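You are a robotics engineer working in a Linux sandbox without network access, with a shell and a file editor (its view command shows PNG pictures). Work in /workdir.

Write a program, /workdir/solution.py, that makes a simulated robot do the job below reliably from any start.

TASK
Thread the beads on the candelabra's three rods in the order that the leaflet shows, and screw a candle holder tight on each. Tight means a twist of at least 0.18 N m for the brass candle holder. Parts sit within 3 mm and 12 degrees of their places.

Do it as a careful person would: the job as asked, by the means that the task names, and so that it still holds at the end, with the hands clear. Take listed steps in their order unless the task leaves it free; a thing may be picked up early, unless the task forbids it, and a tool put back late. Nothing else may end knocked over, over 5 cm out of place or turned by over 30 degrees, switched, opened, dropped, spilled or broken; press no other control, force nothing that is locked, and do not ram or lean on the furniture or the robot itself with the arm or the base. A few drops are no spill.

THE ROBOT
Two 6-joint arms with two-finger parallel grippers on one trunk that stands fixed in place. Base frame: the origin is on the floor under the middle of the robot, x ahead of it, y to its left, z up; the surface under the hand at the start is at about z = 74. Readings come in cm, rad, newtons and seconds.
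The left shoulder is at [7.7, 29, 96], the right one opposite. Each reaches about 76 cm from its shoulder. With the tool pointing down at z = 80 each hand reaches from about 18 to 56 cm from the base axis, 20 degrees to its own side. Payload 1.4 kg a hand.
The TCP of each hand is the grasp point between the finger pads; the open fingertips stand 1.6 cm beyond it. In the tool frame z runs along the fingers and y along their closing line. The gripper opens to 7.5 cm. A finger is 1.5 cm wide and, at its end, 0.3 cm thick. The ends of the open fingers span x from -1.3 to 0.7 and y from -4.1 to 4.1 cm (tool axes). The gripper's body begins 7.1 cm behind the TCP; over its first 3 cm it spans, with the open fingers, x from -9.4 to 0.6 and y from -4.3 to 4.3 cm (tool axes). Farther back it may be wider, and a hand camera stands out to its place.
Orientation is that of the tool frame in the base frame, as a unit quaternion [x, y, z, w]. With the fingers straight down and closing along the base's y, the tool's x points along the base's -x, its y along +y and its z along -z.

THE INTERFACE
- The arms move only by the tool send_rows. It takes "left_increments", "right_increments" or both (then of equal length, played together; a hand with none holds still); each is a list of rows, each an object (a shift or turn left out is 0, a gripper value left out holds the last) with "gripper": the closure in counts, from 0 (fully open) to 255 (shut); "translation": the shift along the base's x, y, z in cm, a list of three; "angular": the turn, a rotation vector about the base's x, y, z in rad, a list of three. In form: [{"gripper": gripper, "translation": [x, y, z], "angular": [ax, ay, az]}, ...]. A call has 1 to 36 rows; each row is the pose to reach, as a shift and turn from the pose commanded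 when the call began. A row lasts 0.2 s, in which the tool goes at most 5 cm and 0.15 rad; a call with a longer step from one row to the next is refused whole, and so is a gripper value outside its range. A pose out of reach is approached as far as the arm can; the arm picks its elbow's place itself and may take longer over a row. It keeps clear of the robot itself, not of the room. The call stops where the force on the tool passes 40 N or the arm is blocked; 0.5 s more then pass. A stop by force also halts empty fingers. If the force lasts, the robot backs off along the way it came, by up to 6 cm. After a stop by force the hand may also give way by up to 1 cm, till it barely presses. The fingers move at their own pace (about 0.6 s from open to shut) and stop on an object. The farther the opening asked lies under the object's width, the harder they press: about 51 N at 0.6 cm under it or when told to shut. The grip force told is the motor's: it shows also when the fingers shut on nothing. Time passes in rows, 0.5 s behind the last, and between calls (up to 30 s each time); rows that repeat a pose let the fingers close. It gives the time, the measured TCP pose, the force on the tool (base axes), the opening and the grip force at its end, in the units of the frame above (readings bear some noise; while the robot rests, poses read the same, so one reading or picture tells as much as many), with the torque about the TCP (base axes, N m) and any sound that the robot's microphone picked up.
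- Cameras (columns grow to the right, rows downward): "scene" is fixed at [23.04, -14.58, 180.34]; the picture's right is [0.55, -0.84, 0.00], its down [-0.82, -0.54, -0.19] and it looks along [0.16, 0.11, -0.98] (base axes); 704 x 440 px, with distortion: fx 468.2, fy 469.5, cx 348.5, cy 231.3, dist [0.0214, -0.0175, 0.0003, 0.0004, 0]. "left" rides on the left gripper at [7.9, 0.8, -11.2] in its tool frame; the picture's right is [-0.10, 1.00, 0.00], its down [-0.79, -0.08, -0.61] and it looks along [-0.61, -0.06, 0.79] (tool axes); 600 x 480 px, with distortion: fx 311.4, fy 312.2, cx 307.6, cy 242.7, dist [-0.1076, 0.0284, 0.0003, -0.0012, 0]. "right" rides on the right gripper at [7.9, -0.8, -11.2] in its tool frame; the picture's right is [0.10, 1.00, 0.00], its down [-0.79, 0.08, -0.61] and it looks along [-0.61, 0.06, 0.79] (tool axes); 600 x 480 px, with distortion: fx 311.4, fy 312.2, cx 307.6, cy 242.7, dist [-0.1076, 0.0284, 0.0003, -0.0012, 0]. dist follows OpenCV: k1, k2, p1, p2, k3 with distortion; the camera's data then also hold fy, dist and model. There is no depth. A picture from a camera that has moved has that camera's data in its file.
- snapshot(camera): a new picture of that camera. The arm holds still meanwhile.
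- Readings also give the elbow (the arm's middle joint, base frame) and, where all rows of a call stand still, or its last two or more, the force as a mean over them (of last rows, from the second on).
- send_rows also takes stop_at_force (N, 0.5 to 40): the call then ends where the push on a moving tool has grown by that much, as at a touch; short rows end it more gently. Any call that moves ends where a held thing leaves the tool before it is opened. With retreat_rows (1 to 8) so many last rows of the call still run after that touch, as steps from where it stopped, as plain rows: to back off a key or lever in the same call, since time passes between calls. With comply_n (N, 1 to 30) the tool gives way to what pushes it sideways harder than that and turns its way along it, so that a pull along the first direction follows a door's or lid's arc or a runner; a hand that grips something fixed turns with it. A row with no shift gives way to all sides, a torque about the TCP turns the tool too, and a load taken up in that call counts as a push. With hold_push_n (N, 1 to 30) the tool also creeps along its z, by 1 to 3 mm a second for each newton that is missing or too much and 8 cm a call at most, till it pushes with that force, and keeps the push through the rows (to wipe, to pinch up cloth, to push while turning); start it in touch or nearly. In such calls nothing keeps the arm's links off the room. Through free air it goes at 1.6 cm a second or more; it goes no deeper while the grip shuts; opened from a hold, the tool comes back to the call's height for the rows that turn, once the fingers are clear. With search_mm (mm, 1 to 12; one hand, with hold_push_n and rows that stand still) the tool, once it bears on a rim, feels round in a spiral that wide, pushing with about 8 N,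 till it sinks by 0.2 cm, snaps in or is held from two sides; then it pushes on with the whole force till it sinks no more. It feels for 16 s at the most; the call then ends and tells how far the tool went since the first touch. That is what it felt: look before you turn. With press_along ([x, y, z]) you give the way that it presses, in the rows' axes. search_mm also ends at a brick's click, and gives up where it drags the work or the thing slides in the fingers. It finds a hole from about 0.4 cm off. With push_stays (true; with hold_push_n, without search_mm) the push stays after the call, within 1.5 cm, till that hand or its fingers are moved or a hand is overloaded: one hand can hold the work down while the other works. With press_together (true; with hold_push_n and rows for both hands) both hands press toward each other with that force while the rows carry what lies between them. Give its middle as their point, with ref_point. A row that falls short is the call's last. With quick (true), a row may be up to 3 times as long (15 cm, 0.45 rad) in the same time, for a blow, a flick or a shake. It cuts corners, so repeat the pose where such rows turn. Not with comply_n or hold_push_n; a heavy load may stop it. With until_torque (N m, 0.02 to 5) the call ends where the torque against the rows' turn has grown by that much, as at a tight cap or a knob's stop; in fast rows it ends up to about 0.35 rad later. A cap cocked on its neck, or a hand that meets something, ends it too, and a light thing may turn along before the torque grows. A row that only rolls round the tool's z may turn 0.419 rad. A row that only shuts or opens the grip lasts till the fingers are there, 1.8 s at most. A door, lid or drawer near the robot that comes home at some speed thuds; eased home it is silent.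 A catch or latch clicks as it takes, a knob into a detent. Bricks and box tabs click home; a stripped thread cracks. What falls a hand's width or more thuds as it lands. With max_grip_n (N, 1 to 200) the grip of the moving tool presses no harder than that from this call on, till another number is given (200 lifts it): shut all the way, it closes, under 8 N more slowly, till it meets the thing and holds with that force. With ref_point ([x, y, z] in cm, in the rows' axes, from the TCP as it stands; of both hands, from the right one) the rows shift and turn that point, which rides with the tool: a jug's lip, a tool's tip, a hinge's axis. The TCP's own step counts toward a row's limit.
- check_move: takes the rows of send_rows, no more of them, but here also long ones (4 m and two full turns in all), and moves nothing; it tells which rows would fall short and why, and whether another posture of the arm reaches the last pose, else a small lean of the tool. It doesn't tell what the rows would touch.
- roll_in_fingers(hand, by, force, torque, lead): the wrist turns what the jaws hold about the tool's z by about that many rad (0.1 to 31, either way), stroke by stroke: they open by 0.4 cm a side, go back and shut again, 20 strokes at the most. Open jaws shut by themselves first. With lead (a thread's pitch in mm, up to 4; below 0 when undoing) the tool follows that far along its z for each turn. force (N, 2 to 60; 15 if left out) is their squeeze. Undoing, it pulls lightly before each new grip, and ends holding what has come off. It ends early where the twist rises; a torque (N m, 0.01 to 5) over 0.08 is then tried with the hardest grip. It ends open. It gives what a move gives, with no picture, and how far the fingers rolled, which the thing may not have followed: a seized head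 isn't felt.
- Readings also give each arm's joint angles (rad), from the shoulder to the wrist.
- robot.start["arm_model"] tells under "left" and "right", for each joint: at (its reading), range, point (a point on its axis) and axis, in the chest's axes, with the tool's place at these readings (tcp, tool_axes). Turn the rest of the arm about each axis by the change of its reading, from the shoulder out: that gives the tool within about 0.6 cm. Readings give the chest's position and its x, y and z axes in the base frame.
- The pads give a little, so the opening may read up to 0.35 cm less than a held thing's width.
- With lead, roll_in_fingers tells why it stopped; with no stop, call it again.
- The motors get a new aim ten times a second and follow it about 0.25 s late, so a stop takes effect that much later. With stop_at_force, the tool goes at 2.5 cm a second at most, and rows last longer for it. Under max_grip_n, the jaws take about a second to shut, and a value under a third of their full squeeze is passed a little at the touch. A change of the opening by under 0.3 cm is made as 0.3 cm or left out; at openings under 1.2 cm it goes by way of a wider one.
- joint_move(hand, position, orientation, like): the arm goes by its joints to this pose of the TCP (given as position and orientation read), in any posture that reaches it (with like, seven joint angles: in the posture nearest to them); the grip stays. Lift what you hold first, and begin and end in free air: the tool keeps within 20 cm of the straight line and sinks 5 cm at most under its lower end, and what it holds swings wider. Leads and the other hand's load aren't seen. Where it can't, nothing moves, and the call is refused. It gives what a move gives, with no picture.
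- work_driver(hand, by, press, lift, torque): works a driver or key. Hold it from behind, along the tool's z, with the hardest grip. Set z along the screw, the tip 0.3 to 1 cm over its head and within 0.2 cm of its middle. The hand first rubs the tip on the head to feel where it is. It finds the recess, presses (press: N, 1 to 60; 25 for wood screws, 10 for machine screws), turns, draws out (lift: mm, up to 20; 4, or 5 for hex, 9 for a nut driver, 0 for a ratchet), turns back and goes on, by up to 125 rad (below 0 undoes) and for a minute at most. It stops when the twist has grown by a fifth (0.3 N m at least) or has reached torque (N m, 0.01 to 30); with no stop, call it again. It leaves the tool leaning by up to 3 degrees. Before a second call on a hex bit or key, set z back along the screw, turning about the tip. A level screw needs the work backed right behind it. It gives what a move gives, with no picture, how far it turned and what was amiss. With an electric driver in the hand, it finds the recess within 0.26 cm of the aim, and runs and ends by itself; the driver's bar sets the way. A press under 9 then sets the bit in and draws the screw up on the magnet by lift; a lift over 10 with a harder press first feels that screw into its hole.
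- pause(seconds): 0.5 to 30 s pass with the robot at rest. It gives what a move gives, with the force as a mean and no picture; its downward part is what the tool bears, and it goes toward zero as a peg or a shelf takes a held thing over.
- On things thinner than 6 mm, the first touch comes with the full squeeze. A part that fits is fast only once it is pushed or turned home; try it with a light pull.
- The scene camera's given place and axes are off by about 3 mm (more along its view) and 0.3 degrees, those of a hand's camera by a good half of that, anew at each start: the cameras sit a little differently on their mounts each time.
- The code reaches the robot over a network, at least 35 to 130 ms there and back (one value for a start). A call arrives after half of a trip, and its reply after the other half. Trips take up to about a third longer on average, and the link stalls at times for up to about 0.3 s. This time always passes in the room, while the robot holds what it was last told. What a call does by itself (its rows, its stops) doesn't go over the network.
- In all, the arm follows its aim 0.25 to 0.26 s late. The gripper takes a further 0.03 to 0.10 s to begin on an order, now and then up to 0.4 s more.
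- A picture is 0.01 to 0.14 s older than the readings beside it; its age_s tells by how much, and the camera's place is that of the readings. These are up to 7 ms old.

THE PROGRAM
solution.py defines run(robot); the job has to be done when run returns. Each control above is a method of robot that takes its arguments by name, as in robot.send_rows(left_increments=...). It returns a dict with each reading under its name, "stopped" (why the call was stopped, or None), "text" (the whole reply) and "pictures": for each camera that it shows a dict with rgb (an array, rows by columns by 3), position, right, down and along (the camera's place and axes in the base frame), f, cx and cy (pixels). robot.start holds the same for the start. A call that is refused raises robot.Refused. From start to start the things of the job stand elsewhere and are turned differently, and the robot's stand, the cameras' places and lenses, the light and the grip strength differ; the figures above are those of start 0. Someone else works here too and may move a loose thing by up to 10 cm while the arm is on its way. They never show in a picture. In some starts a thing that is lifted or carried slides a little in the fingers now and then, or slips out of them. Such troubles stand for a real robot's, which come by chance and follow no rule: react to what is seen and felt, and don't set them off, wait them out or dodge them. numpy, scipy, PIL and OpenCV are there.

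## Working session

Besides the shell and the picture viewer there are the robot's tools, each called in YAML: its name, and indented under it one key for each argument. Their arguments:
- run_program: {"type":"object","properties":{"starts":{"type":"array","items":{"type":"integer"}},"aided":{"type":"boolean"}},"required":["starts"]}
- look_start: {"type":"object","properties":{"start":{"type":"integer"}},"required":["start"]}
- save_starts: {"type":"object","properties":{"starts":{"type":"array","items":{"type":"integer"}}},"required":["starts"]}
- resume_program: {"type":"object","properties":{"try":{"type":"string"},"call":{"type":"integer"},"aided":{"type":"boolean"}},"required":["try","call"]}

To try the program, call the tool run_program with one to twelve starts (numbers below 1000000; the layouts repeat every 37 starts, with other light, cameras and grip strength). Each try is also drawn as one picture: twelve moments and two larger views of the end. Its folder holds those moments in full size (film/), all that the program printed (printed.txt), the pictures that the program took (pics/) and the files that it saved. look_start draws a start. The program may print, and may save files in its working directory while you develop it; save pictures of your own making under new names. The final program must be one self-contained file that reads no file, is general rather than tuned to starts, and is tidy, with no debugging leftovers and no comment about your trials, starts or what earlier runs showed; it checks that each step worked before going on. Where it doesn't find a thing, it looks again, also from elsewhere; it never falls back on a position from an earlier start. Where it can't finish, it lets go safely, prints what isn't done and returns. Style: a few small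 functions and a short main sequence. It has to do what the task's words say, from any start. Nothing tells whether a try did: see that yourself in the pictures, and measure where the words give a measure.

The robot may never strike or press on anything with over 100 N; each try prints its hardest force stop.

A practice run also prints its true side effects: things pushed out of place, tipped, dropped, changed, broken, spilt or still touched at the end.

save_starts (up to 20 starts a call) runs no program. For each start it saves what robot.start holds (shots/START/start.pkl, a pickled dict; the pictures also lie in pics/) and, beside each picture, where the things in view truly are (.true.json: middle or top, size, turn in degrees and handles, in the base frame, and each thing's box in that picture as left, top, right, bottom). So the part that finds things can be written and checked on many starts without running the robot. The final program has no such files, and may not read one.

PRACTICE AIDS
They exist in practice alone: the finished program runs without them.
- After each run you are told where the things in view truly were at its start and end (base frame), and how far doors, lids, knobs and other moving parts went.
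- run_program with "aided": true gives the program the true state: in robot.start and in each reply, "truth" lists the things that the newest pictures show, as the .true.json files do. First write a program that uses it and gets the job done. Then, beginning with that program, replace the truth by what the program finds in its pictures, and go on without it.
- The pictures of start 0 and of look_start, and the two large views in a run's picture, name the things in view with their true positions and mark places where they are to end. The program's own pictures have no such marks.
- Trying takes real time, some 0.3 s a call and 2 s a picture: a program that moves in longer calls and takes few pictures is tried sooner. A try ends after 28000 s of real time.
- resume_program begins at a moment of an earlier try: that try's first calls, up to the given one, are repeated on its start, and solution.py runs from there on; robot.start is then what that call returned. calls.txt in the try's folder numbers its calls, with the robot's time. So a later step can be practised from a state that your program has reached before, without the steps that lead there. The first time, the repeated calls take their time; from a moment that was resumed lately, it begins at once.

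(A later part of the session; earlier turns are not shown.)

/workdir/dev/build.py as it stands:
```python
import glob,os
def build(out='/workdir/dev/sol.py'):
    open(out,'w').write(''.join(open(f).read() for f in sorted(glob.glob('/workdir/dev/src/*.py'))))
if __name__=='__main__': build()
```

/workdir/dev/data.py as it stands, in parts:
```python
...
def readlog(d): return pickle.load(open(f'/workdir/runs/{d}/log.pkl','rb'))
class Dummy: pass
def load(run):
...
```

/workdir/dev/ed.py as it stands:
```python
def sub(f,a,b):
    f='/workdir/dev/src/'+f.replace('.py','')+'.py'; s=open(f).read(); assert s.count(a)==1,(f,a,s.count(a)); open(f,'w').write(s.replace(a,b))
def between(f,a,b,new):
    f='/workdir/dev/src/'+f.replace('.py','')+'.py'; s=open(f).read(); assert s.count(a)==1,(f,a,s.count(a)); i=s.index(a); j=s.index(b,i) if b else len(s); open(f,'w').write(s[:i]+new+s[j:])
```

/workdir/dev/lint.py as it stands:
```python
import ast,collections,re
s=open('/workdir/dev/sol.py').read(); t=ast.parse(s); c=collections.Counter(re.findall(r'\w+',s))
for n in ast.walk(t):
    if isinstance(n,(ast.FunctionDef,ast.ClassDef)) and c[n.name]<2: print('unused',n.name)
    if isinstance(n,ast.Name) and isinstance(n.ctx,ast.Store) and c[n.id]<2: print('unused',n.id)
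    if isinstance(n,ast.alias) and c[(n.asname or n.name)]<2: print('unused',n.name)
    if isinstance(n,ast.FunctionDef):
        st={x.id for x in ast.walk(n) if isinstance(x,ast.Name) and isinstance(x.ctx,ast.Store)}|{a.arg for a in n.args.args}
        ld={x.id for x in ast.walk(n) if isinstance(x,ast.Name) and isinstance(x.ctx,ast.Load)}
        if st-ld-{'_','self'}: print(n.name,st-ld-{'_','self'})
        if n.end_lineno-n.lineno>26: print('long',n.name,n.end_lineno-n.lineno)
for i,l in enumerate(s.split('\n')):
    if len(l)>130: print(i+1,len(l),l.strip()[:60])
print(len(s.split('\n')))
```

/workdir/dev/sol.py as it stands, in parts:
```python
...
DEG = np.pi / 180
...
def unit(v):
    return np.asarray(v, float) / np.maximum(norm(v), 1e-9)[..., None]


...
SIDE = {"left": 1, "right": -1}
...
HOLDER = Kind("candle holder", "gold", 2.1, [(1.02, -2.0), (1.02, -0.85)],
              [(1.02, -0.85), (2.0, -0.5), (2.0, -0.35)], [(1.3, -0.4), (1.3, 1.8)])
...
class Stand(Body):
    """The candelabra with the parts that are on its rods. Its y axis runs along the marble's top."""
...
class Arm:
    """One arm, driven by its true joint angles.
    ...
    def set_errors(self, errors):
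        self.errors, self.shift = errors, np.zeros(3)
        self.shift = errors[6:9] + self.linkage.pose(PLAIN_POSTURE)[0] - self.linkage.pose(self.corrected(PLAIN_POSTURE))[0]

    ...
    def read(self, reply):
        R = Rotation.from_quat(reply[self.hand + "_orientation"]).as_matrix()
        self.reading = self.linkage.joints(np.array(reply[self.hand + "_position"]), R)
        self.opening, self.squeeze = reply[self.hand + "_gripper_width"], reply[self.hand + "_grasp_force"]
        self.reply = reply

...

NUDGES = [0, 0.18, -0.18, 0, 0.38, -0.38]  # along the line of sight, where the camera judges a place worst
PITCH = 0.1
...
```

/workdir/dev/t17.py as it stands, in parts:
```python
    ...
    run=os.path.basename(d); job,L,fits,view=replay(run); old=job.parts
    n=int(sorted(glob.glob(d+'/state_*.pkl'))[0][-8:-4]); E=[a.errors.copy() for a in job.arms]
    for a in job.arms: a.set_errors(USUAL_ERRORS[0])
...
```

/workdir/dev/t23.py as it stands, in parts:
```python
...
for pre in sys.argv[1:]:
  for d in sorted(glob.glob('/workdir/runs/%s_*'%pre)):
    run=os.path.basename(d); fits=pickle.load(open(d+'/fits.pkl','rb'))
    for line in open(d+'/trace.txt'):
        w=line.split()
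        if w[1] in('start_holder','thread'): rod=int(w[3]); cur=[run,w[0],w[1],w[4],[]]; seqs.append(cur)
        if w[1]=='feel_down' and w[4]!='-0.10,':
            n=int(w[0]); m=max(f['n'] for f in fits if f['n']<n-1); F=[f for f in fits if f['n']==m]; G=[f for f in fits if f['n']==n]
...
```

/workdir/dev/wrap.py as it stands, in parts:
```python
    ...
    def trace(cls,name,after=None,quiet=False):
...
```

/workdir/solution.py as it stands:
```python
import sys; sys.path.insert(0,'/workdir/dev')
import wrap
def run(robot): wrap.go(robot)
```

```bash
cd /workdir/dev; cat > t24.py <<'EOF'
from data import *
np.set_printoptions(precision=2,suppress=True,linewidth=200)
rows=[]
for pre in sys.argv[1:]:
  for d in sorted(glob.glob('/workdir/runs/%s_*'%pre)):
    run=os.path.basename(d); fits=pickle.load(open(d+'/fits.pkl','rb')); L=readlog(run)
    st=pickle.load(open(sorted(glob.glob(d+'/state_*'))[0],'rb')); r=Dummy(); r.start=L[0]['r']; arms={h:Arm(r,h) for h in SIDE}
    for a,e in zip(arms.values(),st['E']): a.set_errors(e)
    lines=[l.split() for l in open(d+'/trace.txt')]
    for i,w in enumerate(lines):
        if w[1] in('start_holder','thread'): rod=int(w[3]); hl=w[4]; typ=w[1]
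        if w[1]=='feel_down' and w[4]=='0.48,':
            n=int(w[0]); F=[f for f in fits if f['n']==n]
            nxt=next(x for x in lines[i+1:] if x[1] in('feel_down','is_on','!!'))
            if nxt[1]!='is_on': continue
            h,s=F[:2]; a=arms[h['arm']]; out=[]
            for m in (n-1,n+1,n+2):
                a.read(L[m]['r']); p,R=a.pose; ax=R@h['R'][:,2]
                e=p+R@h['p']+HOLDER.bottom*ax-(s['p']+s['R']@Stand.TIPS[rod]); R0=h['pose'][1]; los=-unit(R0[:,0]*[1,1,0])
                out.append(np.array([e@los,e@R0[:,1],-e[2],np.arccos(ax[2])/DEG]))
            rows.append((out[0][2],run[2:].replace('start',''),n,hl,nxt[2][0],*out))
for r in sorted(rows,key=lambda r:r[0])[:40]: print(*r[1:])
EOF
python3 t24.py 022 024 025
```

```text
5_30 1168 h14/l40 T [0.18 0.03 0.23 0.33] [ 0.02 -0.08  0.52  0.7 ] [-0.12 -0.24  0.47  0.61]
5_34 798 h14/l34 T [ 0.16 -0.1   0.24  5.15] [ 0.06 -0.1   0.3   4.91] [ 0.08 -0.14  0.2   5.13]
5_30 838 h75/l44 F [ 0.31 -0.08  0.26  2.9 ] [-0.1   0.08  0.27  2.4 ] [-0.17  0.1   0.15  2.4 ]
4_13 990 h0/l41 T [ 0.42 -0.06  0.26  1.73] [ 0.04 -0.31  0.33  1.42] [-0.07 -0.5   0.21  1.78]
4_17 1144 h-45/l44 T [ 0.28 -0.    0.27  1.27] [ 0.13 -0.18  0.25  1.1 ] [ 0.12 -0.24  0.14  1.16]
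4_10 945 h14/l29 T [ 0.3  -0.06  0.27  1.03] [ 0.01 -0.11  0.25  1.03] [ 0.01 -0.14  0.16  1.11]
5_31 913 h67/l39 F [ 0.27 -0.08  0.28  3.93] [-0.09  0.    0.33  3.54] [-0.01 -0.11  0.21  3.88]
4_24 990 h14/l23 T [0.12 0.07 0.29 0.34] [0.02 0.04 0.31 0.34] [-0.05 -0.06  0.23  0.47]
4_21 991 h75/l34 T [0.09 0.04 0.29 0.51] [ 0.03 -0.01  0.4   0.59] [-0.01 -0.05  0.34  0.61]
4_21 1141 h14/l34 T [0.39 0.01 0.29 2.19] [ 0.35 -0.13  0.37  1.42] [ 0.28 -0.24  0.34  1.27]
4_28 1288 h-29/l47 T [ 0.34 -0.03  0.32  1.13] [ 0.22 -0.26  0.39  1.01] [ 0.28 -0.51  0.25  1.54]
5_12 762 h14/l40 T [ 0.35 -0.08  0.33  4.84] [ 0.16 -0.13  0.36  4.56] [ 0.14 -0.22  0.24  4.32]
4_4 1017 h22/l28 T [ 0.22 -0.01  0.33  1.09] [-0.06 -0.17  0.34  0.69] [-0.13 -0.23  0.3   0.87]
5_34 1107 h75/l45 T [ 0.02 -0.03  0.33  0.15] [0.04 0.12 0.38 0.84] [-0.02 -0.01  0.27  0.84]
5_8 740 h14/l38 T [ 0.21 -0.05  0.37  1.21] [-0.1  -0.23  0.41  1.35] [-0.22 -0.39  0.31  1.61]
4_16 1062 h75/l40 T [ 0.23 -0.03  0.38  0.35] [ 0.08 -0.17  0.37  0.27] [-0.06 -0.37  0.32  0.3 ]
5_30 936 h52/l41 T [0.16 0.04 0.38 0.08] [-0.07 -0.2   0.41  0.27] [-0.08 -0.3   0.3   0.19]
4_6 1166 h75/l45 T [0.27 0.03 0.39 1.3 ] [ 0.05 -0.25  0.41  1.4 ] [ 0.04 -0.32  0.37  1.41]
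4_16 786 h7/l33 T [ 0.33 -0.05  0.39  2.12] [ 0.2  -0.05  0.51  1.74] [ 0.23 -0.07  0.4   1.85]
4_26 994 h75/l42 T [ 0.45 -0.01  0.4   1.42] [ 0.11 -0.31  0.45  1.18] [ 0.01 -0.5   0.37  1.4 ]
4_9 1070 h59/l34 T [0.22 0.04 0.4  0.29] [ 0.11 -0.07  0.46  0.46] [ 0.15 -0.08  0.37  0.29]
4_26 726 h14/l40 T [ 0.35 -0.01  0.42  1.79] [ 0.03 -0.25  0.52  2.02] [-0.02 -0.34  0.38  2.17]
4_16 922 h67/l26 T [0.24 0.04 0.42 0.88] [ 0.02 -0.25  0.42  1.02] [-0.01 -0.32  0.35  1.04]
4_13 700 h7/l34 T [ 0.3  -0.01  0.42  2.77] [ 0.01 -0.14  0.51  2.42] [ 0.01 -0.19  0.41  2.54]
4_9 924 h29/l27 T [0.22 0.07 0.42 1.32] [ 0.1  -0.    0.39  1.41] [ 0.1  -0.07  0.37  1.4 ]
5_35 938 h52/l23 T [0.21 0.01 0.42 2.4 ] [ 0.07 -0.19  0.38  2.51] [-0.05 -0.37  0.36  2.41]
4_28 758 h22/l39 T [ 0.28 -0.05  0.42  1.51] [-0.03 -0.26  0.42  1.48] [-0.07 -0.36  0.35  1.83]
5_32 929 h82/l40 T [0.21 0.01 0.43 1.83] [-0.06 -0.23  0.53  1.73] [-0.13 -0.32  0.42  1.83]
4_17 790 h75/l24 T [0.18 0.02 0.43 0.69] [ 0.09 -0.15  0.47  0.52] [ 0.06 -0.2   0.41  0.6 ]
4_20 873 h59/l18 T [0.18 0.05 0.43 1.84] [-0.07 -0.26  0.46  2.05] [-0.06 -0.28  0.42  2.05]
5_31 768 h14/l44 T [0.41 0.04 0.43 1.44] [ 0.11 -0.11  0.5   1.31] [ 0.13 -0.16  0.34  1.57]
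4_20 986 h75/l22 T [0.22 0.   0.43 0.25] [ 0.12 -0.1   0.48  0.31] [ 0.01 -0.2   0.41  0.31]
5_32 809 h75/l34 T [0.21 0.05 0.43 0.78] [ 0.1  -0.03  0.41  0.37] [ 0.05 -0.07  0.39  0.38]
4_21 772 h22/l28 T [0.22 0.01 0.45 1.62] [ 0.28 -0.18  0.54  1.71] [ 0.2  -0.32  0.49  1.88]
5_29 726 h14/l38 T [0.27 0.01 0.45 1.02] [-0.04 -0.22  0.53  1.3 ] [-0.09 -0.32  0.42  1.56]
4_10 693 h22/l22 T [ 0.24 -0.08  0.45  1.5 ] [ 0.05 -0.05  0.53  1.54] [ 0.06 -0.16  0.43  1.9 ]
5_5 839 h75/l29 T [0.07 0.03 0.45 0.61] [ 0.07 -0.01  0.47  0.37] [ 0.1  -0.04  0.43  0.37]
4_24 736 h29/l17 T [0.16 0.02 0.46 2.14] [0.06 0.01 0.49 1.91] [-0.   -0.07  0.46  1.85]
4_4 886 h14/l28 T [0.24 0.   0.46 2.23] [ 0.02 -0.11  0.61  1.37] [-0.08 -0.22  0.55  1.31]
4_20 745 h82/l28 T [ 0.08 -0.01  0.46  1.54] [-0.07 -0.04  0.53  1.46] [-0.16 -0.16  0.49  1.6 ]
```

```bash
cd /workdir/dev; python3 - <<'EOF'
from ed import *
sub('h_job','NUDGES = [0, 0.18, -0.18, 0, 0.38, -0.38]','NUDGES = [0, -0.18, 0.18, 0, -0.38, 0.38]')
EOF
python3 build.py; python3 lint.py; cp ../solution.py wrapper.py; cp sol.py sol_026.py; cp sol.py ../solution.py; grep -n "truth\|open(\|pickle" ../solution.py
```

```text
long route 30
long calibrate 32
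unused run
1567
```

run_program:
  starts: [111,112,114,118,125,126,130,133,134,136,144,147]

```text
start 111: the program ran to its end; ended at 1546 s after 1219 calls; force stops 0; side effects: none; picture: runs/026_start111/film.png
truly, at the start (base frame, cm): candelabra base middle [47.6, -1.6, 83.5], turned -80.0 degrees; gold spacer bead middle [47.3, 20.6, 75.6], turned 93.0 degrees; large teal bead middle [46.8, -21.4, 76.6], turned -117.0 degrees; pink faceted bead middle [55.6, -32.9, 76.0], turned -118.0 degrees; large cream pearl middle [46.6, 35.3, 75.1], turned -170.0 degrees; purple barrel bead middle [54.7, -18.6, 76.4], turned -24.0 degrees; gold spacer bead middle [31.0, 18.8, 75.6], turned 26.0 degrees; purple barrel bead middle [54.9, -22.8, 76.4], turned 43.0 degrees; large cream pearl middle [37.7, 30.8, 76.2], turned -159.0 degrees; large teal bead middle [41.4, -32.1, 76.6], turned 43.0 degrees; large cream pearl middle [44.8, 15.2, 76.2], turned -174.0 degrees; pink faceted bead middle [28.6, -24.3, 74.9], turned -23.0 degrees; gold spacer bead middle [64.5, -24.2, 74.5], turned 23.0 degrees; gold spacer bead middle [40.2, -23.8, 75.6], turned -162.0 degrees; large teal bead middle [38.8, 5.2, 76.6], turned -68.0 degrees; pink faceted bead middle [31.6, 27.5, 76.0], turned -73.0 degrees
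truly, at the end (base frame, cm): candelabra base middle [47.5, -1.4, 83.5], turned -82.0 degrees; gold spacer bead middle [46.5, 6.4, 77.8], turned 90.0 degrees; large teal bead middle [48.7, -9.1, 79.9], turned -107.0 degrees; pink faceted bead middle [46.5, 6.4, 82.3], turned -90.0 degrees; large cream pearl middle [47.6, -1.4, 87.1], turned -145.0 degrees; purple barrel bead middle [48.7, -9.1, 86.6], turned -19.0 degrees; gold spacer bead middle [48.7, -9.1, 77.8], turned -29.0 degrees; purple barrel bead middle [46.5, 6.3, 86.6], turned 0.0 degrees; large cream pearl middle [47.6, -1.4, 82.0], turned -160.0 degrees; large teal bead middle [47.6, -1.4, 84.6], turned 64.0 degrees; large cream pearl middle [46.4, 6.4, 84.2], turned -172.0 degrees; pink faceted bead middle [48.7, -9.1, 82.3], turned 57.0 degrees; gold spacer bead middle [47.5, -1.4, 90.5], turned 40.0 degrees; gold spacer bead middle [47.5, -1.4, 77.8], turned -140.0 degrees; large teal bead middle [46.4, 6.4, 79.9], turned -90.0 degrees; pink faceted bead middle [47.5, -1.4, 89.1], turned 167.0 degrees

start 112: the program ran to its end; ended at 1394 s after 1094 calls; force stops 0; side effects: none; picture: runs/026_start112/film.png
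truly, at the start (base frame, cm): candelabra base middle [40.6, 19.3, 83.5], turned -75.0 degrees; gold spacer bead middle [42.3, 42.4, 75.6], turned 50.0 degrees; large teal bead middle [50.2, 3.0, 76.6], turned 116.0 degrees; pink faceted bead middle [46.6, -2.0, 76.0], turned -163.0 degrees; large cream pearl middle [28.2, 44.5, 76.1], turned -140.0 degrees; purple barrel bead middle [28.9, -5.2, 76.4], turned -90.0 degrees; gold spacer bead middle [22.2, 18.9, 75.6], turned 43.0 degrees; purple barrel bead middle [32.4, -11.0, 76.4], turned -51.0 degrees; large cream pearl middle [28.4, 55.5, 75.2], turned 140.0 degrees; large teal bead middle [33.8, -4.8, 76.6], turned -159.0 degrees; large cream pearl middle [28.7, 39.9, 76.1], turned -108.0 degrees; pink faceted bead middle [50.6, -7.9, 76.0], turned 173.0 degrees; gold spacer bead middle [35.7, -14.6, 75.6], turned 3.0 degrees; gold spacer bead middle [39.2, -11.8, 75.6], turned -5.0 degrees; large teal bead middle [29.5, 34.5, 76.6], turned -50.0 degrees; pink faceted bead middle [34.0, 47.4, 76.0], turned -79.0 degrees
truly, at the end (base frame, cm): candelabra base middle [40.6, 19.4, 83.5], turned -75.0 degrees; gold spacer bead middle [38.6, 27.0, 77.8], turned 30.0 degrees; large teal bead middle [42.6, 11.9, 79.9], turned 79.0 degrees; pink faceted bead middle [42.6, 11.8, 82.3], turned -172.0 degrees; large cream pearl middle [38.7, 27.1, 84.2], turned 151.0 degrees; purple barrel bead middle [40.7, 19.5, 79.7], turned -48.0 degrees; gold spacer bead middle [40.7, 19.5, 90.5], turned 77.0 degrees; purple barrel bead middle [42.6, 11.9, 86.6], turned -30.0 degrees; large cream pearl middle [40.6, 19.5, 87.1], turned 0.0 degrees; large teal bead middle [38.7, 27.0, 79.9], turned -138.0 degrees; large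 cream pearl middle [40.6, 19.5, 82.0], turned -177.0 degrees; pink faceted bead middle [40.7, 19.4, 89.1], turned -167.0 degrees; gold spacer bead middle [42.5, 11.9, 77.8], turned 63.0 degrees; gold spacer bead middle [40.6, 19.4, 77.8], turned 33.0 degrees; large teal bead middle [40.6, 19.5, 84.6], turned -29.0 degrees; pink faceted bead middle [38.7, 27.0, 82.3], turned -123.0 degrees

start 114: the program ran to its end; ended at 2062 s after 1860 calls; force stops 0; side effects: none; picture: runs/026_start114/film.png
truly, at the start (base frame, cm): candelabra base middle [52.3, -3.6, 83.5], turned -84.0 degrees; gold spacer bead middle [60.8, -2.5, 75.6], turned -37.0 degrees; large teal bead middle [62.7, -21.1, 76.6], turned 34.0 degrees; pink faceted bead middle [65.9, -29.1, 75.3], turned 74.0 degrees; large cream pearl middle [38.4, 19.6, 76.2], turned -66.0 degrees; purple barrel bead middle [47.7, -26.7, 76.4], turned -24.0 degrees; gold spacer bead middle [49.7, 17.9, 75.6], turned 24.0 degrees; purple barrel bead middle [39.2, -26.1, 76.4], turned 109.0 degrees; large cream pearl middle [44.3, 34.1, 75.1], turned 54.0 degrees; large teal bead middle [55.0, -26.1, 76.6], turned 159.0 degrees; large cream pearl middle [55.0, 20.3, 76.1], turned -84.0 degrees; pink faceted bead middle [34.1, -25.5, 75.1], turned 15.0 degrees; gold spacer bead middle [41.0, -30.5, 75.6], turned -25.0 degrees; gold spacer bead middle [40.4, -34.6, 75.6], turned 146.0 degrees; large teal bead middle [43.3, -5.8, 76.6], turned 147.0 degrees; pink faceted bead middle [52.4, 33.4, 74.9], turned -57.0 degrees
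truly, at the end (base frame, cm): candelabra base middle [52.6, -3.5, 83.5], turned -83.0 degrees; gold spacer bead middle [52.5, -3.6, 90.5], turned -80.0 degrees; large teal bead middle [52.6, -3.5, 84.6], turned 44.0 degrees; pink faceted bead middle [52.5, -3.6, 89.1], turned 115.0 degrees; large cream pearl middle [53.6, -11.2, 84.2], turned -112.0 degrees; purple barrel bead middle [51.6, 4.2, 86.6], turned 2.0 degrees; gold spacer bead middle [51.7, 4.3, 77.8], turned 9.0 degrees; purple barrel bead middle [53.5, -11.2, 86.6], turned 115.0 degrees; large cream pearl middle [52.5, -3.6, 87.1], turned 35.0 degrees; large teal bead middle [53.5, -11.2, 79.9], turned 172.0 degrees; large cream pearl middle [51.6, 4.2, 84.2], turned -103.0 degrees; pink faceted bead middle [53.5, -11.2, 82.3], turned 52.0 degrees; gold spacer bead middle [53.5, -11.2, 77.8], turned 43.0 degrees; gold spacer bead middle [52.6, -3.5, 77.8], turned 126.0 degrees; large teal bead middle [51.6, 4.2, 79.9], turned 153.0 degrees; pink faceted bead middle [51.6, 4.2, 82.3], turned -30.0 degrees

start 118: the program ran to its end; ended at 1492 s after 1115 calls; force stops 0; side effects: none; picture: runs/026_start118/film.png
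truly, at the start (base frame, cm): candelabra base middle [37.1, 5.1, 83.5], turned -79.0 degrees; gold spacer bead middle [38.2, 21.1, 75.6], turned 173.0 degrees; large teal bead middle [22.6, -17.6, 76.6], turned -125.0 degrees; pink faceted bead middle [51.5, -20.4, 76.0], turned 54.0 degrees; large cream pearl middle [26.1, 42.9, 75.1], turned 136.0 degrees; purple barrel bead middle [46.5, -25.6, 76.4], turned 129.0 degrees; gold spacer bead middle [17.2, 15.9, 75.6], turned 162.0 degrees; purple barrel bead middle [45.2, -10.7, 76.4], turned -79.0 degrees; large cream pearl middle [21.3, 40.1, 75.1], turned -161.0 degrees; large teal bead middle [40.1, -18.9, 76.6], turned -28.0 degrees; large cream pearl middle [27.7, 26.9, 76.2], turned -163.0 degrees; pink faceted bead middle [28.2, -15.2, 76.0], turned 104.0 degrees; gold spacer bead middle [27.7, -21.9, 75.6], turned -142.0 degrees; gold spacer bead middle [29.0, -26.7, 75.6], turned 72.0 degrees; large teal bead middle [22.8, 9.3, 76.6], turned 55.0 degrees; pink faceted bead middle [36.9, 39.4, 76.0], turned 80.0 degrees
truly, at the end (base frame, cm): candelabra base middle [37.1, 5.1, 83.5], turned -80.0 degrees; gold spacer bead middle [35.7, 12.8, 77.8], turned 135.0 degrees; large teal bead middle [38.4, -2.5, 79.9], turned -41.0 degrees; pink faceted bead middle [38.5, -2.6, 82.3], turned 65.0 degrees; large cream pearl middle [35.8, 12.8, 84.2], turned 65.0 degrees; purple barrel bead middle [38.5, -2.6, 86.6], turned 158.0 degrees; gold spacer bead middle [37.1, 5.1, 90.5], turned -126.0 degrees; purple barrel bead middle [37.1, 5.2, 79.7], turned -63.0 degrees; large cream pearl middle [37.1, 5.1, 87.1], turned -14.0 degrees; large teal bead middle [35.8, 12.7, 79.9], turned 18.0 degrees; large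 cream pearl middle [38.5, -2.6, 84.2], turned -127.0 degrees; pink faceted bead middle [37.1, 5.1, 89.1], turned 133.0 degrees; gold spacer bead middle [38.4, -2.6, 77.8], turned -158.0 degrees; gold spacer bead middle [37.1, 5.1, 77.8], turned 41.0 degrees; large teal bead middle [37.1, 5.1, 84.6], turned 32.0 degrees; pink faceted bead middle [35.7, 12.8, 82.3], turned 57.0 degrees

start 125: the program ran to its end; ended at 1754 s after 1567 calls; force stops 0; side effects: none; picture: runs/026_start125/film.png
truly, at the start (base frame, cm): candelabra base middle [50.1, 18.5, 83.5], turned -77.0 degrees; gold spacer bead middle [57.1, 28.4, 75.6], turned -29.0 degrees; large teal bead middle [41.1, -2.8, 76.6], turned 90.0 degrees; pink faceted bead middle [45.7, -11.3, 76.0], turned -33.0 degrees; large cream pearl middle [49.5, 55.5, 75.1], turned -90.0 degrees; purple barrel bead middle [30.4, -3.0, 75.3], turned -179.0 degrees; gold spacer bead middle [29.1, 29.7, 75.6], turned 153.0 degrees; purple barrel bead middle [57.3, -1.7, 76.4], turned -177.0 degrees; large cream pearl middle [31.4, 42.6, 76.2], turned 52.0 degrees; large teal bead middle [62.3, -1.0, 76.6], turned -98.0 degrees; large cream pearl middle [54.8, 48.2, 75.1], turned 69.0 degrees; pink faceted bead middle [50.1, 1.3, 76.0], turned 116.0 degrees; gold spacer bead middle [53.3, -9.0, 75.6], turned -37.0 degrees; large teal bead middle [36.4, 31.1, 76.6], turned 64.0 degrees; pink faceted bead middle [27.0, 50.2, 75.3], turned -127.0 degrees; large cream pearl middle [38.3, -9.4, 76.2], turned -22.0 degrees
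truly, at the end (base frame, cm): candelabra base middle [49.5, 18.8, 83.5], turned -79.0 degrees; gold spacer bead middle [48.0, 26.5, 77.8], turned -24.0 degrees; large teal bead middle [48.0, 26.5, 79.9], turned 127.0 degrees; pink faceted bead middle [50.9, 11.2, 82.3], turned 9.0 degrees; large cream pearl middle [49.4, 18.8, 87.1], turned 164.0 degrees; purple barrel bead middle [49.4, 18.9, 79.7], turned -134.0 degrees; gold spacer bead middle [49.4, 18.8, 77.8], turned 68.0 degrees; purple barrel bead middle [50.9, 11.2, 86.6], turned -158.0 degrees; large cream pearl middle [49.4, 18.8, 82.0], turned 7.0 degrees; large teal bead middle [49.5, 18.9, 84.6], turned -91.0 degrees; large cream pearl middle [50.9, 11.2, 84.2], turned 29.0 degrees; pink faceted bead middle [48.0, 26.5, 82.3], turned 150.0 degrees; gold spacer bead middle [50.9, 11.2, 77.8], turned -59.0 degrees; gold spacer bead middle [49.5, 18.9, 90.5], turned 133.0 degrees; large teal bead middle [50.9, 11.2, 79.9], turned 94.0 degrees; pink faceted bead middle [49.5, 18.9, 89.1], turned 132.0 degrees

start 126: the program ran to its end; ended at 1654 s after 1255 calls; force stops 0; side effects: none; picture: runs/026_start126/film.png
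truly, at the start (base frame, cm): candelabra base middle [52.3, 9.7, 83.5], turned -76.0 degrees; gold spacer bead middle [56.0, 28.3, 75.6], turned 179.0 degrees; large teal bead middle [68.4, -15.6, 76.6], turned 123.0 degrees; pink faceted bead middle [48.6, -15.1, 76.0], turned -51.0 degrees; large cream pearl middle [37.5, 45.9, 75.1], turned -120.0 degrees; purple barrel bead middle [44.7, -19.6, 76.4], turned -70.0 degrees; gold spacer bead middle [44.2, 3.6, 75.6], turned 110.0 degrees; purple barrel bead middle [63.7, -10.4, 76.4], turned -101.0 degrees; large cream pearl middle [29.0, 38.2, 76.2], turned -121.0 degrees; large teal bead middle [53.8, -7.8, 76.6], turned -107.0 degrees; large cream pearl middle [51.6, 33.8, 76.1], turned -76.0 degrees; pink faceted bead middle [43.5, -10.0, 76.0], turned -146.0 degrees; gold spacer bead middle [50.7, -19.8, 75.6], turned -117.0 degrees; gold spacer bead middle [39.0, -15.0, 75.6], turned -120.0 degrees; large teal bead middle [35.9, 21.9, 76.6], turned 0.0 degrees; pink faceted bead middle [42.3, 42.3, 76.0], turned 104.0 degrees
truly, at the end (base frame, cm): candelabra base middle [52.2, 10.2, 83.5], turned -76.0 degrees; gold spacer bead middle [52.2, 10.2, 77.8], turned 156.0 degrees; large teal bead middle [52.3, 10.2, 84.6], turned 151.0 degrees; pink faceted bead middle [54.1, 2.5, 82.3], turned -31.0 degrees; large cream pearl middle [52.2, 10.1, 87.1], turned -122.0 degrees; purple barrel bead middle [50.3, 17.8, 86.6], turned -37.0 degrees; gold spacer bead middle [50.4, 17.7, 77.8], turned 140.0 degrees; purple barrel bead middle [54.1, 2.6, 86.6], turned -98.0 degrees; large cream pearl middle [52.2, 10.1, 82.0], turned -65.0 degrees; large teal bead middle [54.0, 2.6, 79.9], turned -90.0 degrees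; large cream pearl middle [50.4, 17.7, 84.2], turned -94.0 degrees; pink faceted bead middle [52.2, 10.1, 89.1], turned -126.0 degrees; gold spacer bead middle [52.2, 10.1, 90.5], turned -97.0 degrees; gold spacer bead middle [54.0, 2.6, 77.8], turned -79.0 degrees; large teal bead middle [50.4, 17.8, 79.9], turned 13.0 degrees; pink faceted bead middle [50.3, 17.7, 82.3], turned 75.0 degrees

start 130: the program ran to its end; ended at 1373 s after 1101 calls; force stops 0; side effects: none; picture: runs/026_start130/film.png
truly, at the start (base frame, cm): candelabra base middle [53.6, -11.5, 83.5], turned -103.0 degrees; gold spacer bead middle [65.3, 0.6, 75.6], turned -76.0 degrees; large teal bead middle [33.1, -30.4, 76.6], turned -89.0 degrees; pink faceted bead middle [59.7, -41.5, 74.9], turned -109.0 degrees; large cream pearl middle [62.0, 19.7, 76.1], turned -84.0 degrees; purple barrel bead middle [52.0, -41.9, 76.4], turned -103.0 degrees; gold spacer bead middle [42.6, 4.1, 75.6], turned 62.0 degrees; purple barrel bead middle [31.6, -38.2, 76.4], turned -153.0 degrees; large cream pearl middle [57.9, 22.1, 76.2], turned 149.0 degrees; large teal bead middle [45.4, -30.7, 76.6], turned -29.0 degrees; large cream pearl middle [63.6, 10.3, 76.1], turned -103.0 degrees; pink faceted bead middle [52.0, -35.0, 76.0], turned -160.0 degrees; gold spacer bead middle [38.4, -39.7, 75.6], turned 169.0 degrees; gold spacer bead middle [39.5, -34.8, 75.6], turned -143.0 degrees; large teal bead middle [55.4, 8.7, 76.6], turned 137.0 degrees; pink faceted bead middle [67.4, 18.9, 76.0], turned -130.0 degrees
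truly, at the end (base frame, cm): candelabra base middle [53.4, -11.5, 83.5], turned -103.0 degrees; gold spacer bead middle [53.4, -11.5, 90.5], turned -81.0 degrees; large teal bead middle [51.8, -19.1, 79.9], turned -30.0 degrees; pink faceted bead middle [51.8, -19.1, 82.3], turned -88.0 degrees; large cream pearl middle [51.8, -19.1, 84.2], turned -93.0 degrees; purple barrel bead middle [53.5, -11.5, 79.7], turned -56.0 degrees; gold spacer bead middle [55.2, -3.9, 77.8], turned 23.0 degrees; purple barrel bead middle [51.8, -19.1, 86.6], turned -76.0 degrees; large cream pearl middle [53.4, -11.5, 82.0], turned 151.0 degrees; large teal bead middle [55.2, -4.0, 79.9], turned -28.0 degrees; large cream pearl middle [53.4, -11.5, 87.1], turned -113.0 degrees; pink faceted bead middle [55.2, -3.9, 82.3], turned -133.0 degrees; gold spacer bead middle [51.8, -19.2, 77.8], turned -169.0 degrees; gold spacer bead middle [53.5, -11.6, 77.8], turned -106.0 degrees; large teal bead middle [53.4, -11.5, 84.6], turned 122.0 degrees; pink faceted bead middle [53.4, -11.5, 89.1], turned -141.0 degrees

start 133: the program ran to its end; ended at 1506 s after 1116 calls; force stops 0; side effects: none; picture: runs/026_start133/film.png
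truly, at the start (base frame, cm): candelabra base middle [49.8, 20.4, 83.5], turned -76.0 degrees; gold spacer bead middle [59.2, 12.2, 75.6], turned -13.0 degrees; large teal bead middle [50.5, 1.6, 76.6], turned -172.0 degrees; pink faceted bead middle [47.7, -11.1, 76.0], turned 113.0 degrees; large cream pearl middle [25.9, 41.9, 76.2], turned 36.0 degrees; purple barrel bead middle [64.6, -5.2, 76.4], turned 67.0 degrees; gold spacer bead middle [42.6, 12.2, 75.6], turned -86.0 degrees; purple barrel bead middle [50.8, -5.5, 76.4], turned 91.0 degrees; large cream pearl middle [35.0, 49.3, 76.2], turned -99.0 degrees; large teal bead middle [62.3, 4.4, 76.6], turned 3.0 degrees; large cream pearl middle [30.3, 37.9, 76.2], turned 153.0 degrees; pink faceted bead middle [42.8, -13.8, 76.0], turned 20.0 degrees; gold spacer bead middle [43.7, -5.5, 75.6], turned -170.0 degrees; large teal bead middle [33.2, 33.1, 76.6], turned -180.0 degrees; pink faceted bead middle [27.7, 48.2, 76.0], turned 49.0 degrees; large cream pearl middle [58.5, -7.1, 76.1], turned -140.0 degrees
truly, at the end (base frame, cm): candelabra base middle [49.6, 20.7, 83.5], turned -76.0 degrees; gold spacer bead middle [47.7, 28.3, 77.8], turned 10.0 degrees; large teal bead middle [47.7, 28.3, 79.9], turned -152.0 degrees; pink faceted bead middle [49.5, 20.7, 89.1], turned 140.0 degrees; large cream pearl middle [51.4, 13.1, 84.2], turned -67.0 degrees; purple barrel bead middle [51.4, 13.1, 86.6], turned 79.0 degrees; gold spacer bead middle [49.5, 20.7, 77.8], turned -63.0 degrees; purple barrel bead middle [47.7, 28.2, 86.6], turned 136.0 degrees; large cream pearl middle [47.7, 28.3, 84.2], turned -131.0 degrees; large teal bead middle [49.5, 20.7, 84.6], turned 8.0 degrees; large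 cream pearl middle [49.6, 20.6, 82.0], turned 93.0 degrees; pink faceted bead middle [51.4, 13.2, 82.3], turned 73.0 degrees; gold spacer bead middle [49.5, 20.7, 90.5], turned 137.0 degrees; gold spacer bead middle [51.4, 13.1, 77.8], turned -133.0 degrees; large teal bead middle [51.4, 13.2, 79.9], turned -154.0 degrees; pink faceted bead middle [47.7, 28.3, 82.3], turned -1.0 degrees

start 134: the program ran to its end; ended at 1519 s after 1161 calls; force stops 0; side effects: none; picture: runs/026_start134/film.png
truly, at the start (base frame, cm): candelabra base middle [39.3, 3.0, 83.5], turned -88.0 degrees; gold spacer bead middle [46.4, 7.0, 75.6], turned 42.0 degrees; large teal bead middle [38.3, -27.0, 76.6], turned -132.0 degrees; pink faceted bead middle [22.7, -17.4, 76.0], turned 155.0 degrees; purple barrel bead middle [26.1, -24.7, 76.4], turned 71.0 degrees; gold spacer bead middle [23.3, 16.0, 75.6], turned 25.0 degrees; purple barrel bead middle [49.4, -28.0, 76.4], turned -112.0 degrees; large cream pearl middle [35.0, 29.2, 76.2], turned 165.0 degrees; large teal bead middle [40.7, -17.1, 76.6], turned -72.0 degrees; large cream pearl middle [43.3, 26.7, 76.1], turned -88.0 degrees; gold spacer bead middle [51.3, -21.4, 74.9], turned -97.0 degrees; gold spacer bead middle [44.1, -25.4, 75.6], turned 164.0 degrees; large teal bead middle [37.3, 24.7, 76.6], turned -87.0 degrees; pink faceted bead middle [39.3, 39.5, 75.3], turned 3.0 degrees; large cream pearl middle [45.9, -18.0, 76.1], turned -59.0 degrees; purple barrel bead middle [25.4, 22.9, 76.4], turned -67.0 degrees
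truly, at the end (base frame, cm): candelabra base middle [39.2, 3.1, 83.5], turned -88.0 degrees; gold spacer bead middle [39.0, 10.9, 77.8], turned 26.0 degrees; large teal bead middle [39.2, 3.1, 84.6], turned -90.0 degrees; pink faceted bead middle [39.0, 10.9, 82.3], turned -114.0 degrees; large cream pearl middle [39.2, 3.1, 87.1], turned -88.0 degrees; purple barrel bead middle [39.6, -4.6, 86.6], turned 21.0 degrees; gold spacer bead middle [39.6, -4.6, 77.8], turned -28.0 degrees; purple barrel bead middle [39.2, 3.2, 79.7], turned -67.0 degrees; large cream pearl middle [39.6, -4.6, 84.2], turned 156.0 degrees; large teal bead middle [39.6, -4.6, 79.9], turned -77.0 degrees; large cream pearl middle [39.0, 10.9, 84.2], turned -95.0 degrees; pink faceted bead middle [39.5, -4.7, 82.3], turned 156.0 degrees; gold spacer bead middle [39.2, 3.1, 90.5], turned -55.0 degrees; gold spacer bead middle [39.3, 3.2, 77.8], turned -159.0 degrees; large teal bead middle [39.0, 10.9, 79.9], turned -32.0 degrees; pink faceted bead middle [39.2, 3.1, 89.1], turned 157.0 degrees

start 136: the program ran to its end; ended at 1493 s after 1206 calls; force stops 0; side effects: none; picture: runs/026_start136/film.png
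truly, at the start (base frame, cm): candelabra base middle [45.4, 8.4, 83.5], turned 100.0 degrees; gold spacer bead middle [51.1, 25.4, 75.6], turned -6.0 degrees; large teal bead middle [37.1, -23.1, 76.6], turned -167.0 degrees; pink faceted bead middle [34.3, -28.8, 76.0], turned 73.0 degrees; large cream pearl middle [47.3, 31.5, 76.1], turned 123.0 degrees; purple barrel bead middle [40.6, -30.0, 76.4], turned 168.0 degrees; gold spacer bead middle [25.9, 3.8, 74.9], turned -78.0 degrees; purple barrel bead middle [59.9, -22.5, 76.4], turned -26.0 degrees; large cream pearl middle [32.4, 41.0, 75.1], turned 49.0 degrees; large teal bead middle [45.3, -28.4, 76.6], turned -73.0 degrees; large cream pearl middle [47.0, 25.0, 76.1], turned -78.0 degrees; pink faceted bead middle [54.3, -18.1, 76.0], turned -146.0 degrees; gold spacer bead middle [33.7, -18.8, 75.6], turned 7.0 degrees; gold spacer bead middle [30.3, -24.2, 74.5], turned -80.0 degrees; large teal bead middle [31.5, 10.5, 76.6], turned 115.0 degrees; pink faceted bead middle [42.1, 37.7, 74.9], turned -50.0 degrees
truly, at the end (base frame, cm): candelabra base middle [45.4, 8.7, 83.5], turned 100.0 degrees; gold spacer bead middle [44.1, 16.4, 77.8], turned -7.0 degrees; large teal bead middle [45.4, 8.7, 84.6], turned -101.0 degrees; pink faceted bead middle [45.4, 8.7, 89.1], turned -176.0 degrees; large cream pearl middle [45.4, 8.7, 82.0], turned 94.0 degrees; purple barrel bead middle [46.8, 1.1, 86.6], turned -157.0 degrees; gold spacer bead middle [45.3, 8.8, 90.5], turned -43.0 degrees; purple barrel bead middle [44.0, 16.4, 86.6], turned -6.0 degrees; large cream pearl middle [45.3, 8.8, 87.1], turned -3.0 degrees; large teal bead middle [46.8, 1.1, 79.9], turned -48.0 degrees; large cream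 pearl middle [44.0, 16.4, 84.2], turned -79.0 degrees; pink faceted bead middle [46.8, 1.1, 82.3], turned -132.0 degrees; gold spacer bead middle [45.3, 8.7, 77.8], turned 66.0 degrees; gold spacer bead middle [46.7, 1.1, 77.8], turned -5.0 degrees; large teal bead middle [44.0, 16.4, 79.9], turned 140.0 degrees; pink faceted bead middle [44.0, 16.4, 82.3], turned -6.0 degrees

start 144: the program ran to its end; ended at 1593 s after 1149 calls; force stops 0; side effects: none; picture: runs/026_start144/film.png
truly, at the start (base frame, cm): candelabra base middle [41.7, 7.2, 83.5], turned -76.0 degrees; gold spacer bead middle [51.5, 5.2, 75.6], turned 145.0 degrees; large teal bead middle [53.9, -21.2, 76.6], turned 81.0 degrees; pink faceted bead middle [32.8, -12.7, 76.0], turned -86.0 degrees; large cream pearl middle [35.1, 46.3, 75.1], turned -11.0 degrees; purple barrel bead middle [28.6, -16.1, 76.4], turned 63.0 degrees; gold spacer bead middle [33.5, -0.9, 75.6], turned 168.0 degrees; purple barrel bead middle [59.9, -17.4, 75.3], turned 124.0 degrees; large cream pearl middle [32.3, 39.7, 76.2], turned 38.0 degrees; large teal bead middle [44.6, -10.3, 76.6], turned -161.0 degrees; large cream pearl middle [19.3, 24.4, 76.2], turned 91.0 degrees; pink faceted bead middle [35.9, -26.9, 76.0], turned 85.0 degrees; gold spacer bead middle [33.0, -22.4, 75.6], turned -84.0 degrees; gold spacer bead middle [38.8, -14.0, 75.6], turned -85.0 degrees; large teal bead middle [24.1, 23.9, 76.6], turned 106.0 degrees; pink faceted bead middle [20.9, 37.8, 76.0], turned -52.0 degrees
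truly, at the end (base frame, cm): candelabra base middle [41.6, 7.4, 83.5], turned -77.0 degrees; gold spacer bead middle [41.6, 7.3, 77.8], turned 162.0 degrees; large teal bead middle [43.4, -0.2, 79.9], turned 98.0 degrees; pink faceted bead middle [39.8, 15.0, 82.3], turned -17.0 degrees; large cream pearl middle [39.9, 15.0, 84.2], turned -43.0 degrees; purple barrel bead middle [39.8, 15.0, 86.6], turned 122.0 degrees; gold spacer bead middle [39.9, 14.9, 77.8], turned 160.0 degrees; purple barrel bead middle [43.4, -0.2, 86.6], turned 141.0 degrees; large cream pearl middle [41.6, 7.3, 82.0], turned -22.0 degrees; large teal bead middle [39.8, 15.0, 79.9], turned -144.0 degrees; large cream pearl middle [41.6, 7.4, 87.1], turned -45.0 degrees; pink faceted bead middle [43.4, -0.2, 82.3], turned 98.0 degrees; gold spacer bead middle [41.6, 7.3, 90.5], turned -35.0 degrees; gold spacer bead middle [43.5, -0.2, 77.8], turned -75.0 degrees; large teal bead middle [41.6, 7.4, 84.6], turned 11.0 degrees; pink faceted bead middle [41.6, 7.4, 89.1], turned -11.0 degrees

start 147: the program ran to its end; ended at 1580 s after 1272 calls; force stops 0; side effects: none; picture: runs/026_start147/film.png
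truly, at the start (base frame, cm): candelabra base middle [54.9, -1.1, 83.5], turned -79.0 degrees; gold spacer bead middle [60.3, 14.6, 75.6], turned -65.0 degrees; large teal bead middle [56.7, -18.1, 76.6], turned -79.0 degrees; pink faceted bead middle [41.7, -29.2, 76.0], turned -12.0 degrees; large cream pearl middle [59.0, 25.6, 76.1], turned 156.0 degrees; purple barrel bead middle [59.3, -31.0, 76.4], turned 72.0 degrees; gold spacer bead middle [51.6, 14.1, 75.6], turned -123.0 degrees; purple barrel bead middle [71.7, -24.7, 75.0], turned -56.0 degrees; large cream pearl middle [31.7, 20.4, 76.2], turned 166.0 degrees; large teal bead middle [46.8, -33.3, 76.6], turned -165.0 degrees; large cream pearl middle [55.3, 22.9, 76.1], turned -79.0 degrees; pink faceted bead middle [65.1, -18.2, 76.0], turned -93.0 degrees; gold spacer bead middle [46.9, -27.4, 75.6], turned -4.0 degrees; gold spacer bead middle [48.0, -21.2, 75.6], turned -173.0 degrees; large teal bead middle [43.0, 4.0, 76.6], turned 119.0 degrees; pink faceted bead middle [37.3, 22.1, 76.0], turned -88.0 degrees
truly, at the end (base frame, cm): candelabra base middle [54.7, -0.9, 83.5], turned -79.0 degrees; gold spacer bead middle [54.7, -0.9, 77.8], turned -80.0 degrees; large teal bead middle [56.2, -8.6, 79.9], turned -67.0 degrees; pink faceted bead middle [56.1, -8.6, 82.3], turned -2.0 degrees; large cream pearl middle [54.7, -0.9, 87.1], turned 133.0 degrees; purple barrel bead middle [54.7, -0.9, 79.7], turned 110.0 degrees; gold spacer bead middle [53.2, 6.8, 77.8], turned -123.0 degrees; purple barrel bead middle [56.1, -8.6, 86.6], turned 124.0 degrees; large cream pearl middle [56.1, -8.6, 84.2], turned 121.0 degrees; large teal bead middle [54.7, -1.0, 84.6], turned -139.0 degrees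; large cream pearl middle [53.3, 6.8, 84.2], turned -110.0 degrees; pink faceted bead middle [54.7, -0.9, 89.1], turned -90.0 degrees; gold spacer bead middle [54.7, -0.9, 90.5], turned 16.0 degrees; gold spacer bead middle [56.2, -8.6, 77.8], turned -166.0 degrees; large teal bead middle [53.2, 6.8, 79.9], turned 136.0 degrees; pink faceted bead middle [53.3, 6.8, 82.3], turned -74.0 degrees
```

```bash
cd /workdir/runs; for d in 026_*; do echo "== $d $(wc -c < $d/printed.txt 2>/dev/null)"; cat $d/printed.txt 2>/dev/null; done; ls 026_start111 026_start111/film; head -5 026_start111/calls.txt | cut -c1-300; tail -5 026_start111/calls.txt | cut -c1-300; grep -c -i thud 026_*/calls.txt
```

```text
== 026_start111 0
== 026_start112 0
== 026_start114 0
== 026_start118 0
== 026_start125 0
== 026_start126 0
== 026_start130 0
== 026_start133 0
== 026_start134 0
== 026_start136 0
== 026_start144 0
== 026_start147 0
026_start111:
calls.txt
film
film.png
pics
printed.txt
solution.py

026_start111/film:
00_0s.png
01_54s.png
02_107s.png
03_151s.png
04_234s.png
05_357s.png
06_545s.png
07_710s.png
08_888s.png
09_1038s.png
10_1284s.png
11_1546s.png
1 1.8 s send_rows
2 3.4 s send_rows
3 3.5 s snapshot
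4 5.4 s send_rows
5 5.5 s snapshot
1215 1539.3 s send_rows
1216 1540.3 s send_rows
1217 1541.7 s send_rows
1218 1542.5 s send_rows
1219 1545.9 s send_rows
026_start111/calls.txt:0
026_start112/calls.txt:0
026_start114/calls.txt:0
026_start118/calls.txt:0
026_start125/calls.txt:0
026_start126/calls.txt:0
026_start130/calls.txt:0
026_start133/calls.txt:0
026_start134/calls.txt:0
026_start136/calls.txt:0
026_start144/calls.txt:0
026_start147/calls.txt:0
```

View /workdir/runs/026_start114/film.png

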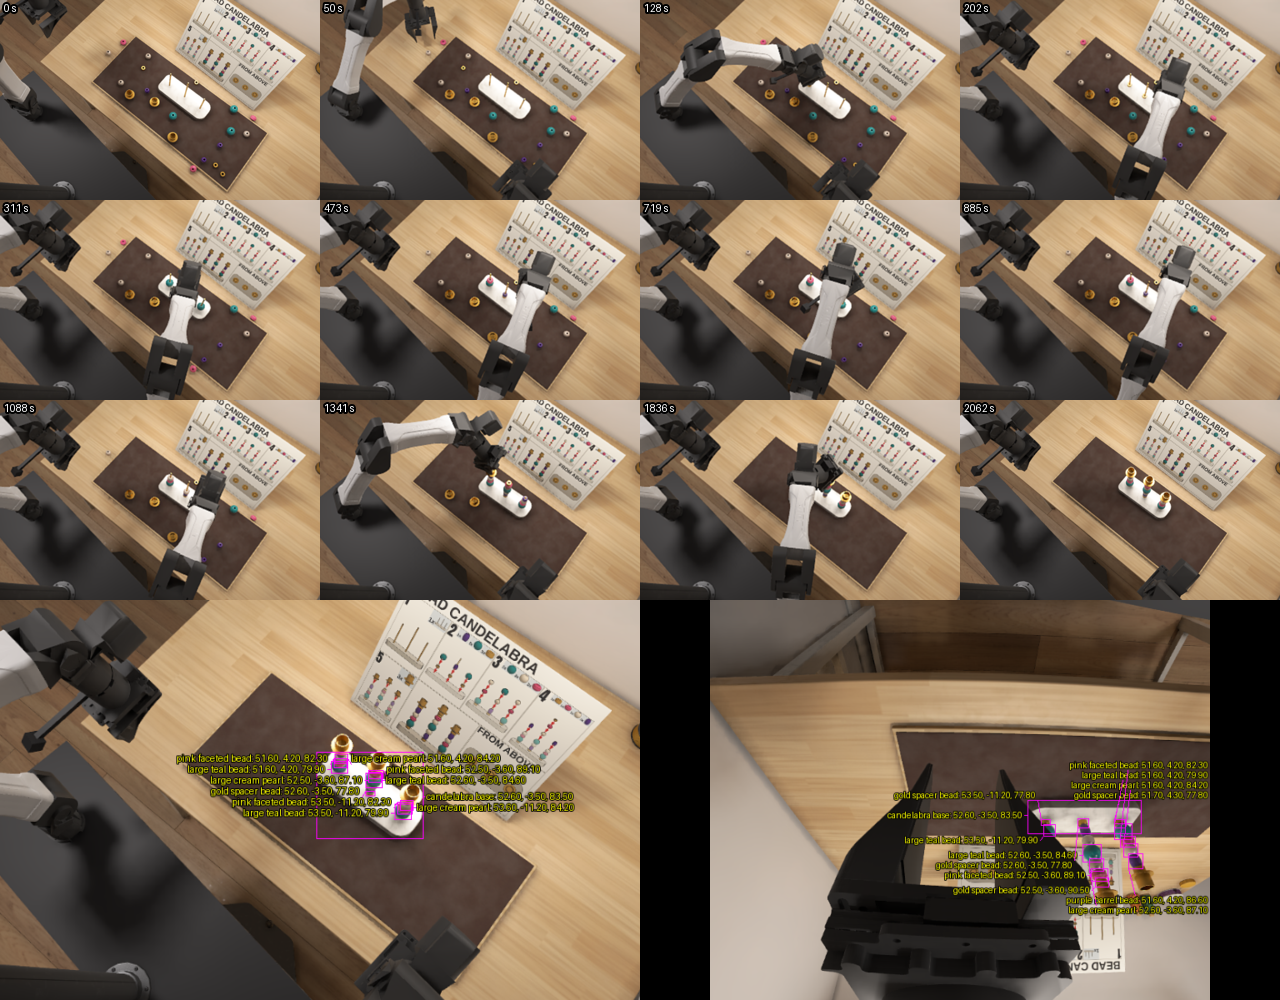

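```bash
cd /workdir/dev; cat > ends.py <<'EOF'
import glob,cv2,sys,numpy as np
ims=[];close=[]
for d in sorted(glob.glob('/workdir/runs/%s_*'%sys.argv[1])):
    im=cv2.imread(sorted(glob.glob(d+'/film/*'))[-1]); im=cv2.resize(im,(528,330),interpolation=cv2.INTER_AREA)
    cv2.putText(im,d.split('_')[-1],(5,20),0,.7,(0,255,255),2); ims.append(im)
while len(ims)%3: ims.append(0*ims[0])
cv2.imwrite('/workdir/pics/ends_%s.png'%sys.argv[1],np.vstack([np.hstack(ims[i:i+3]) for i in range(0,len(ims),3)]))
EOF
python3 ends.py 026
```

```text
(no output)
```

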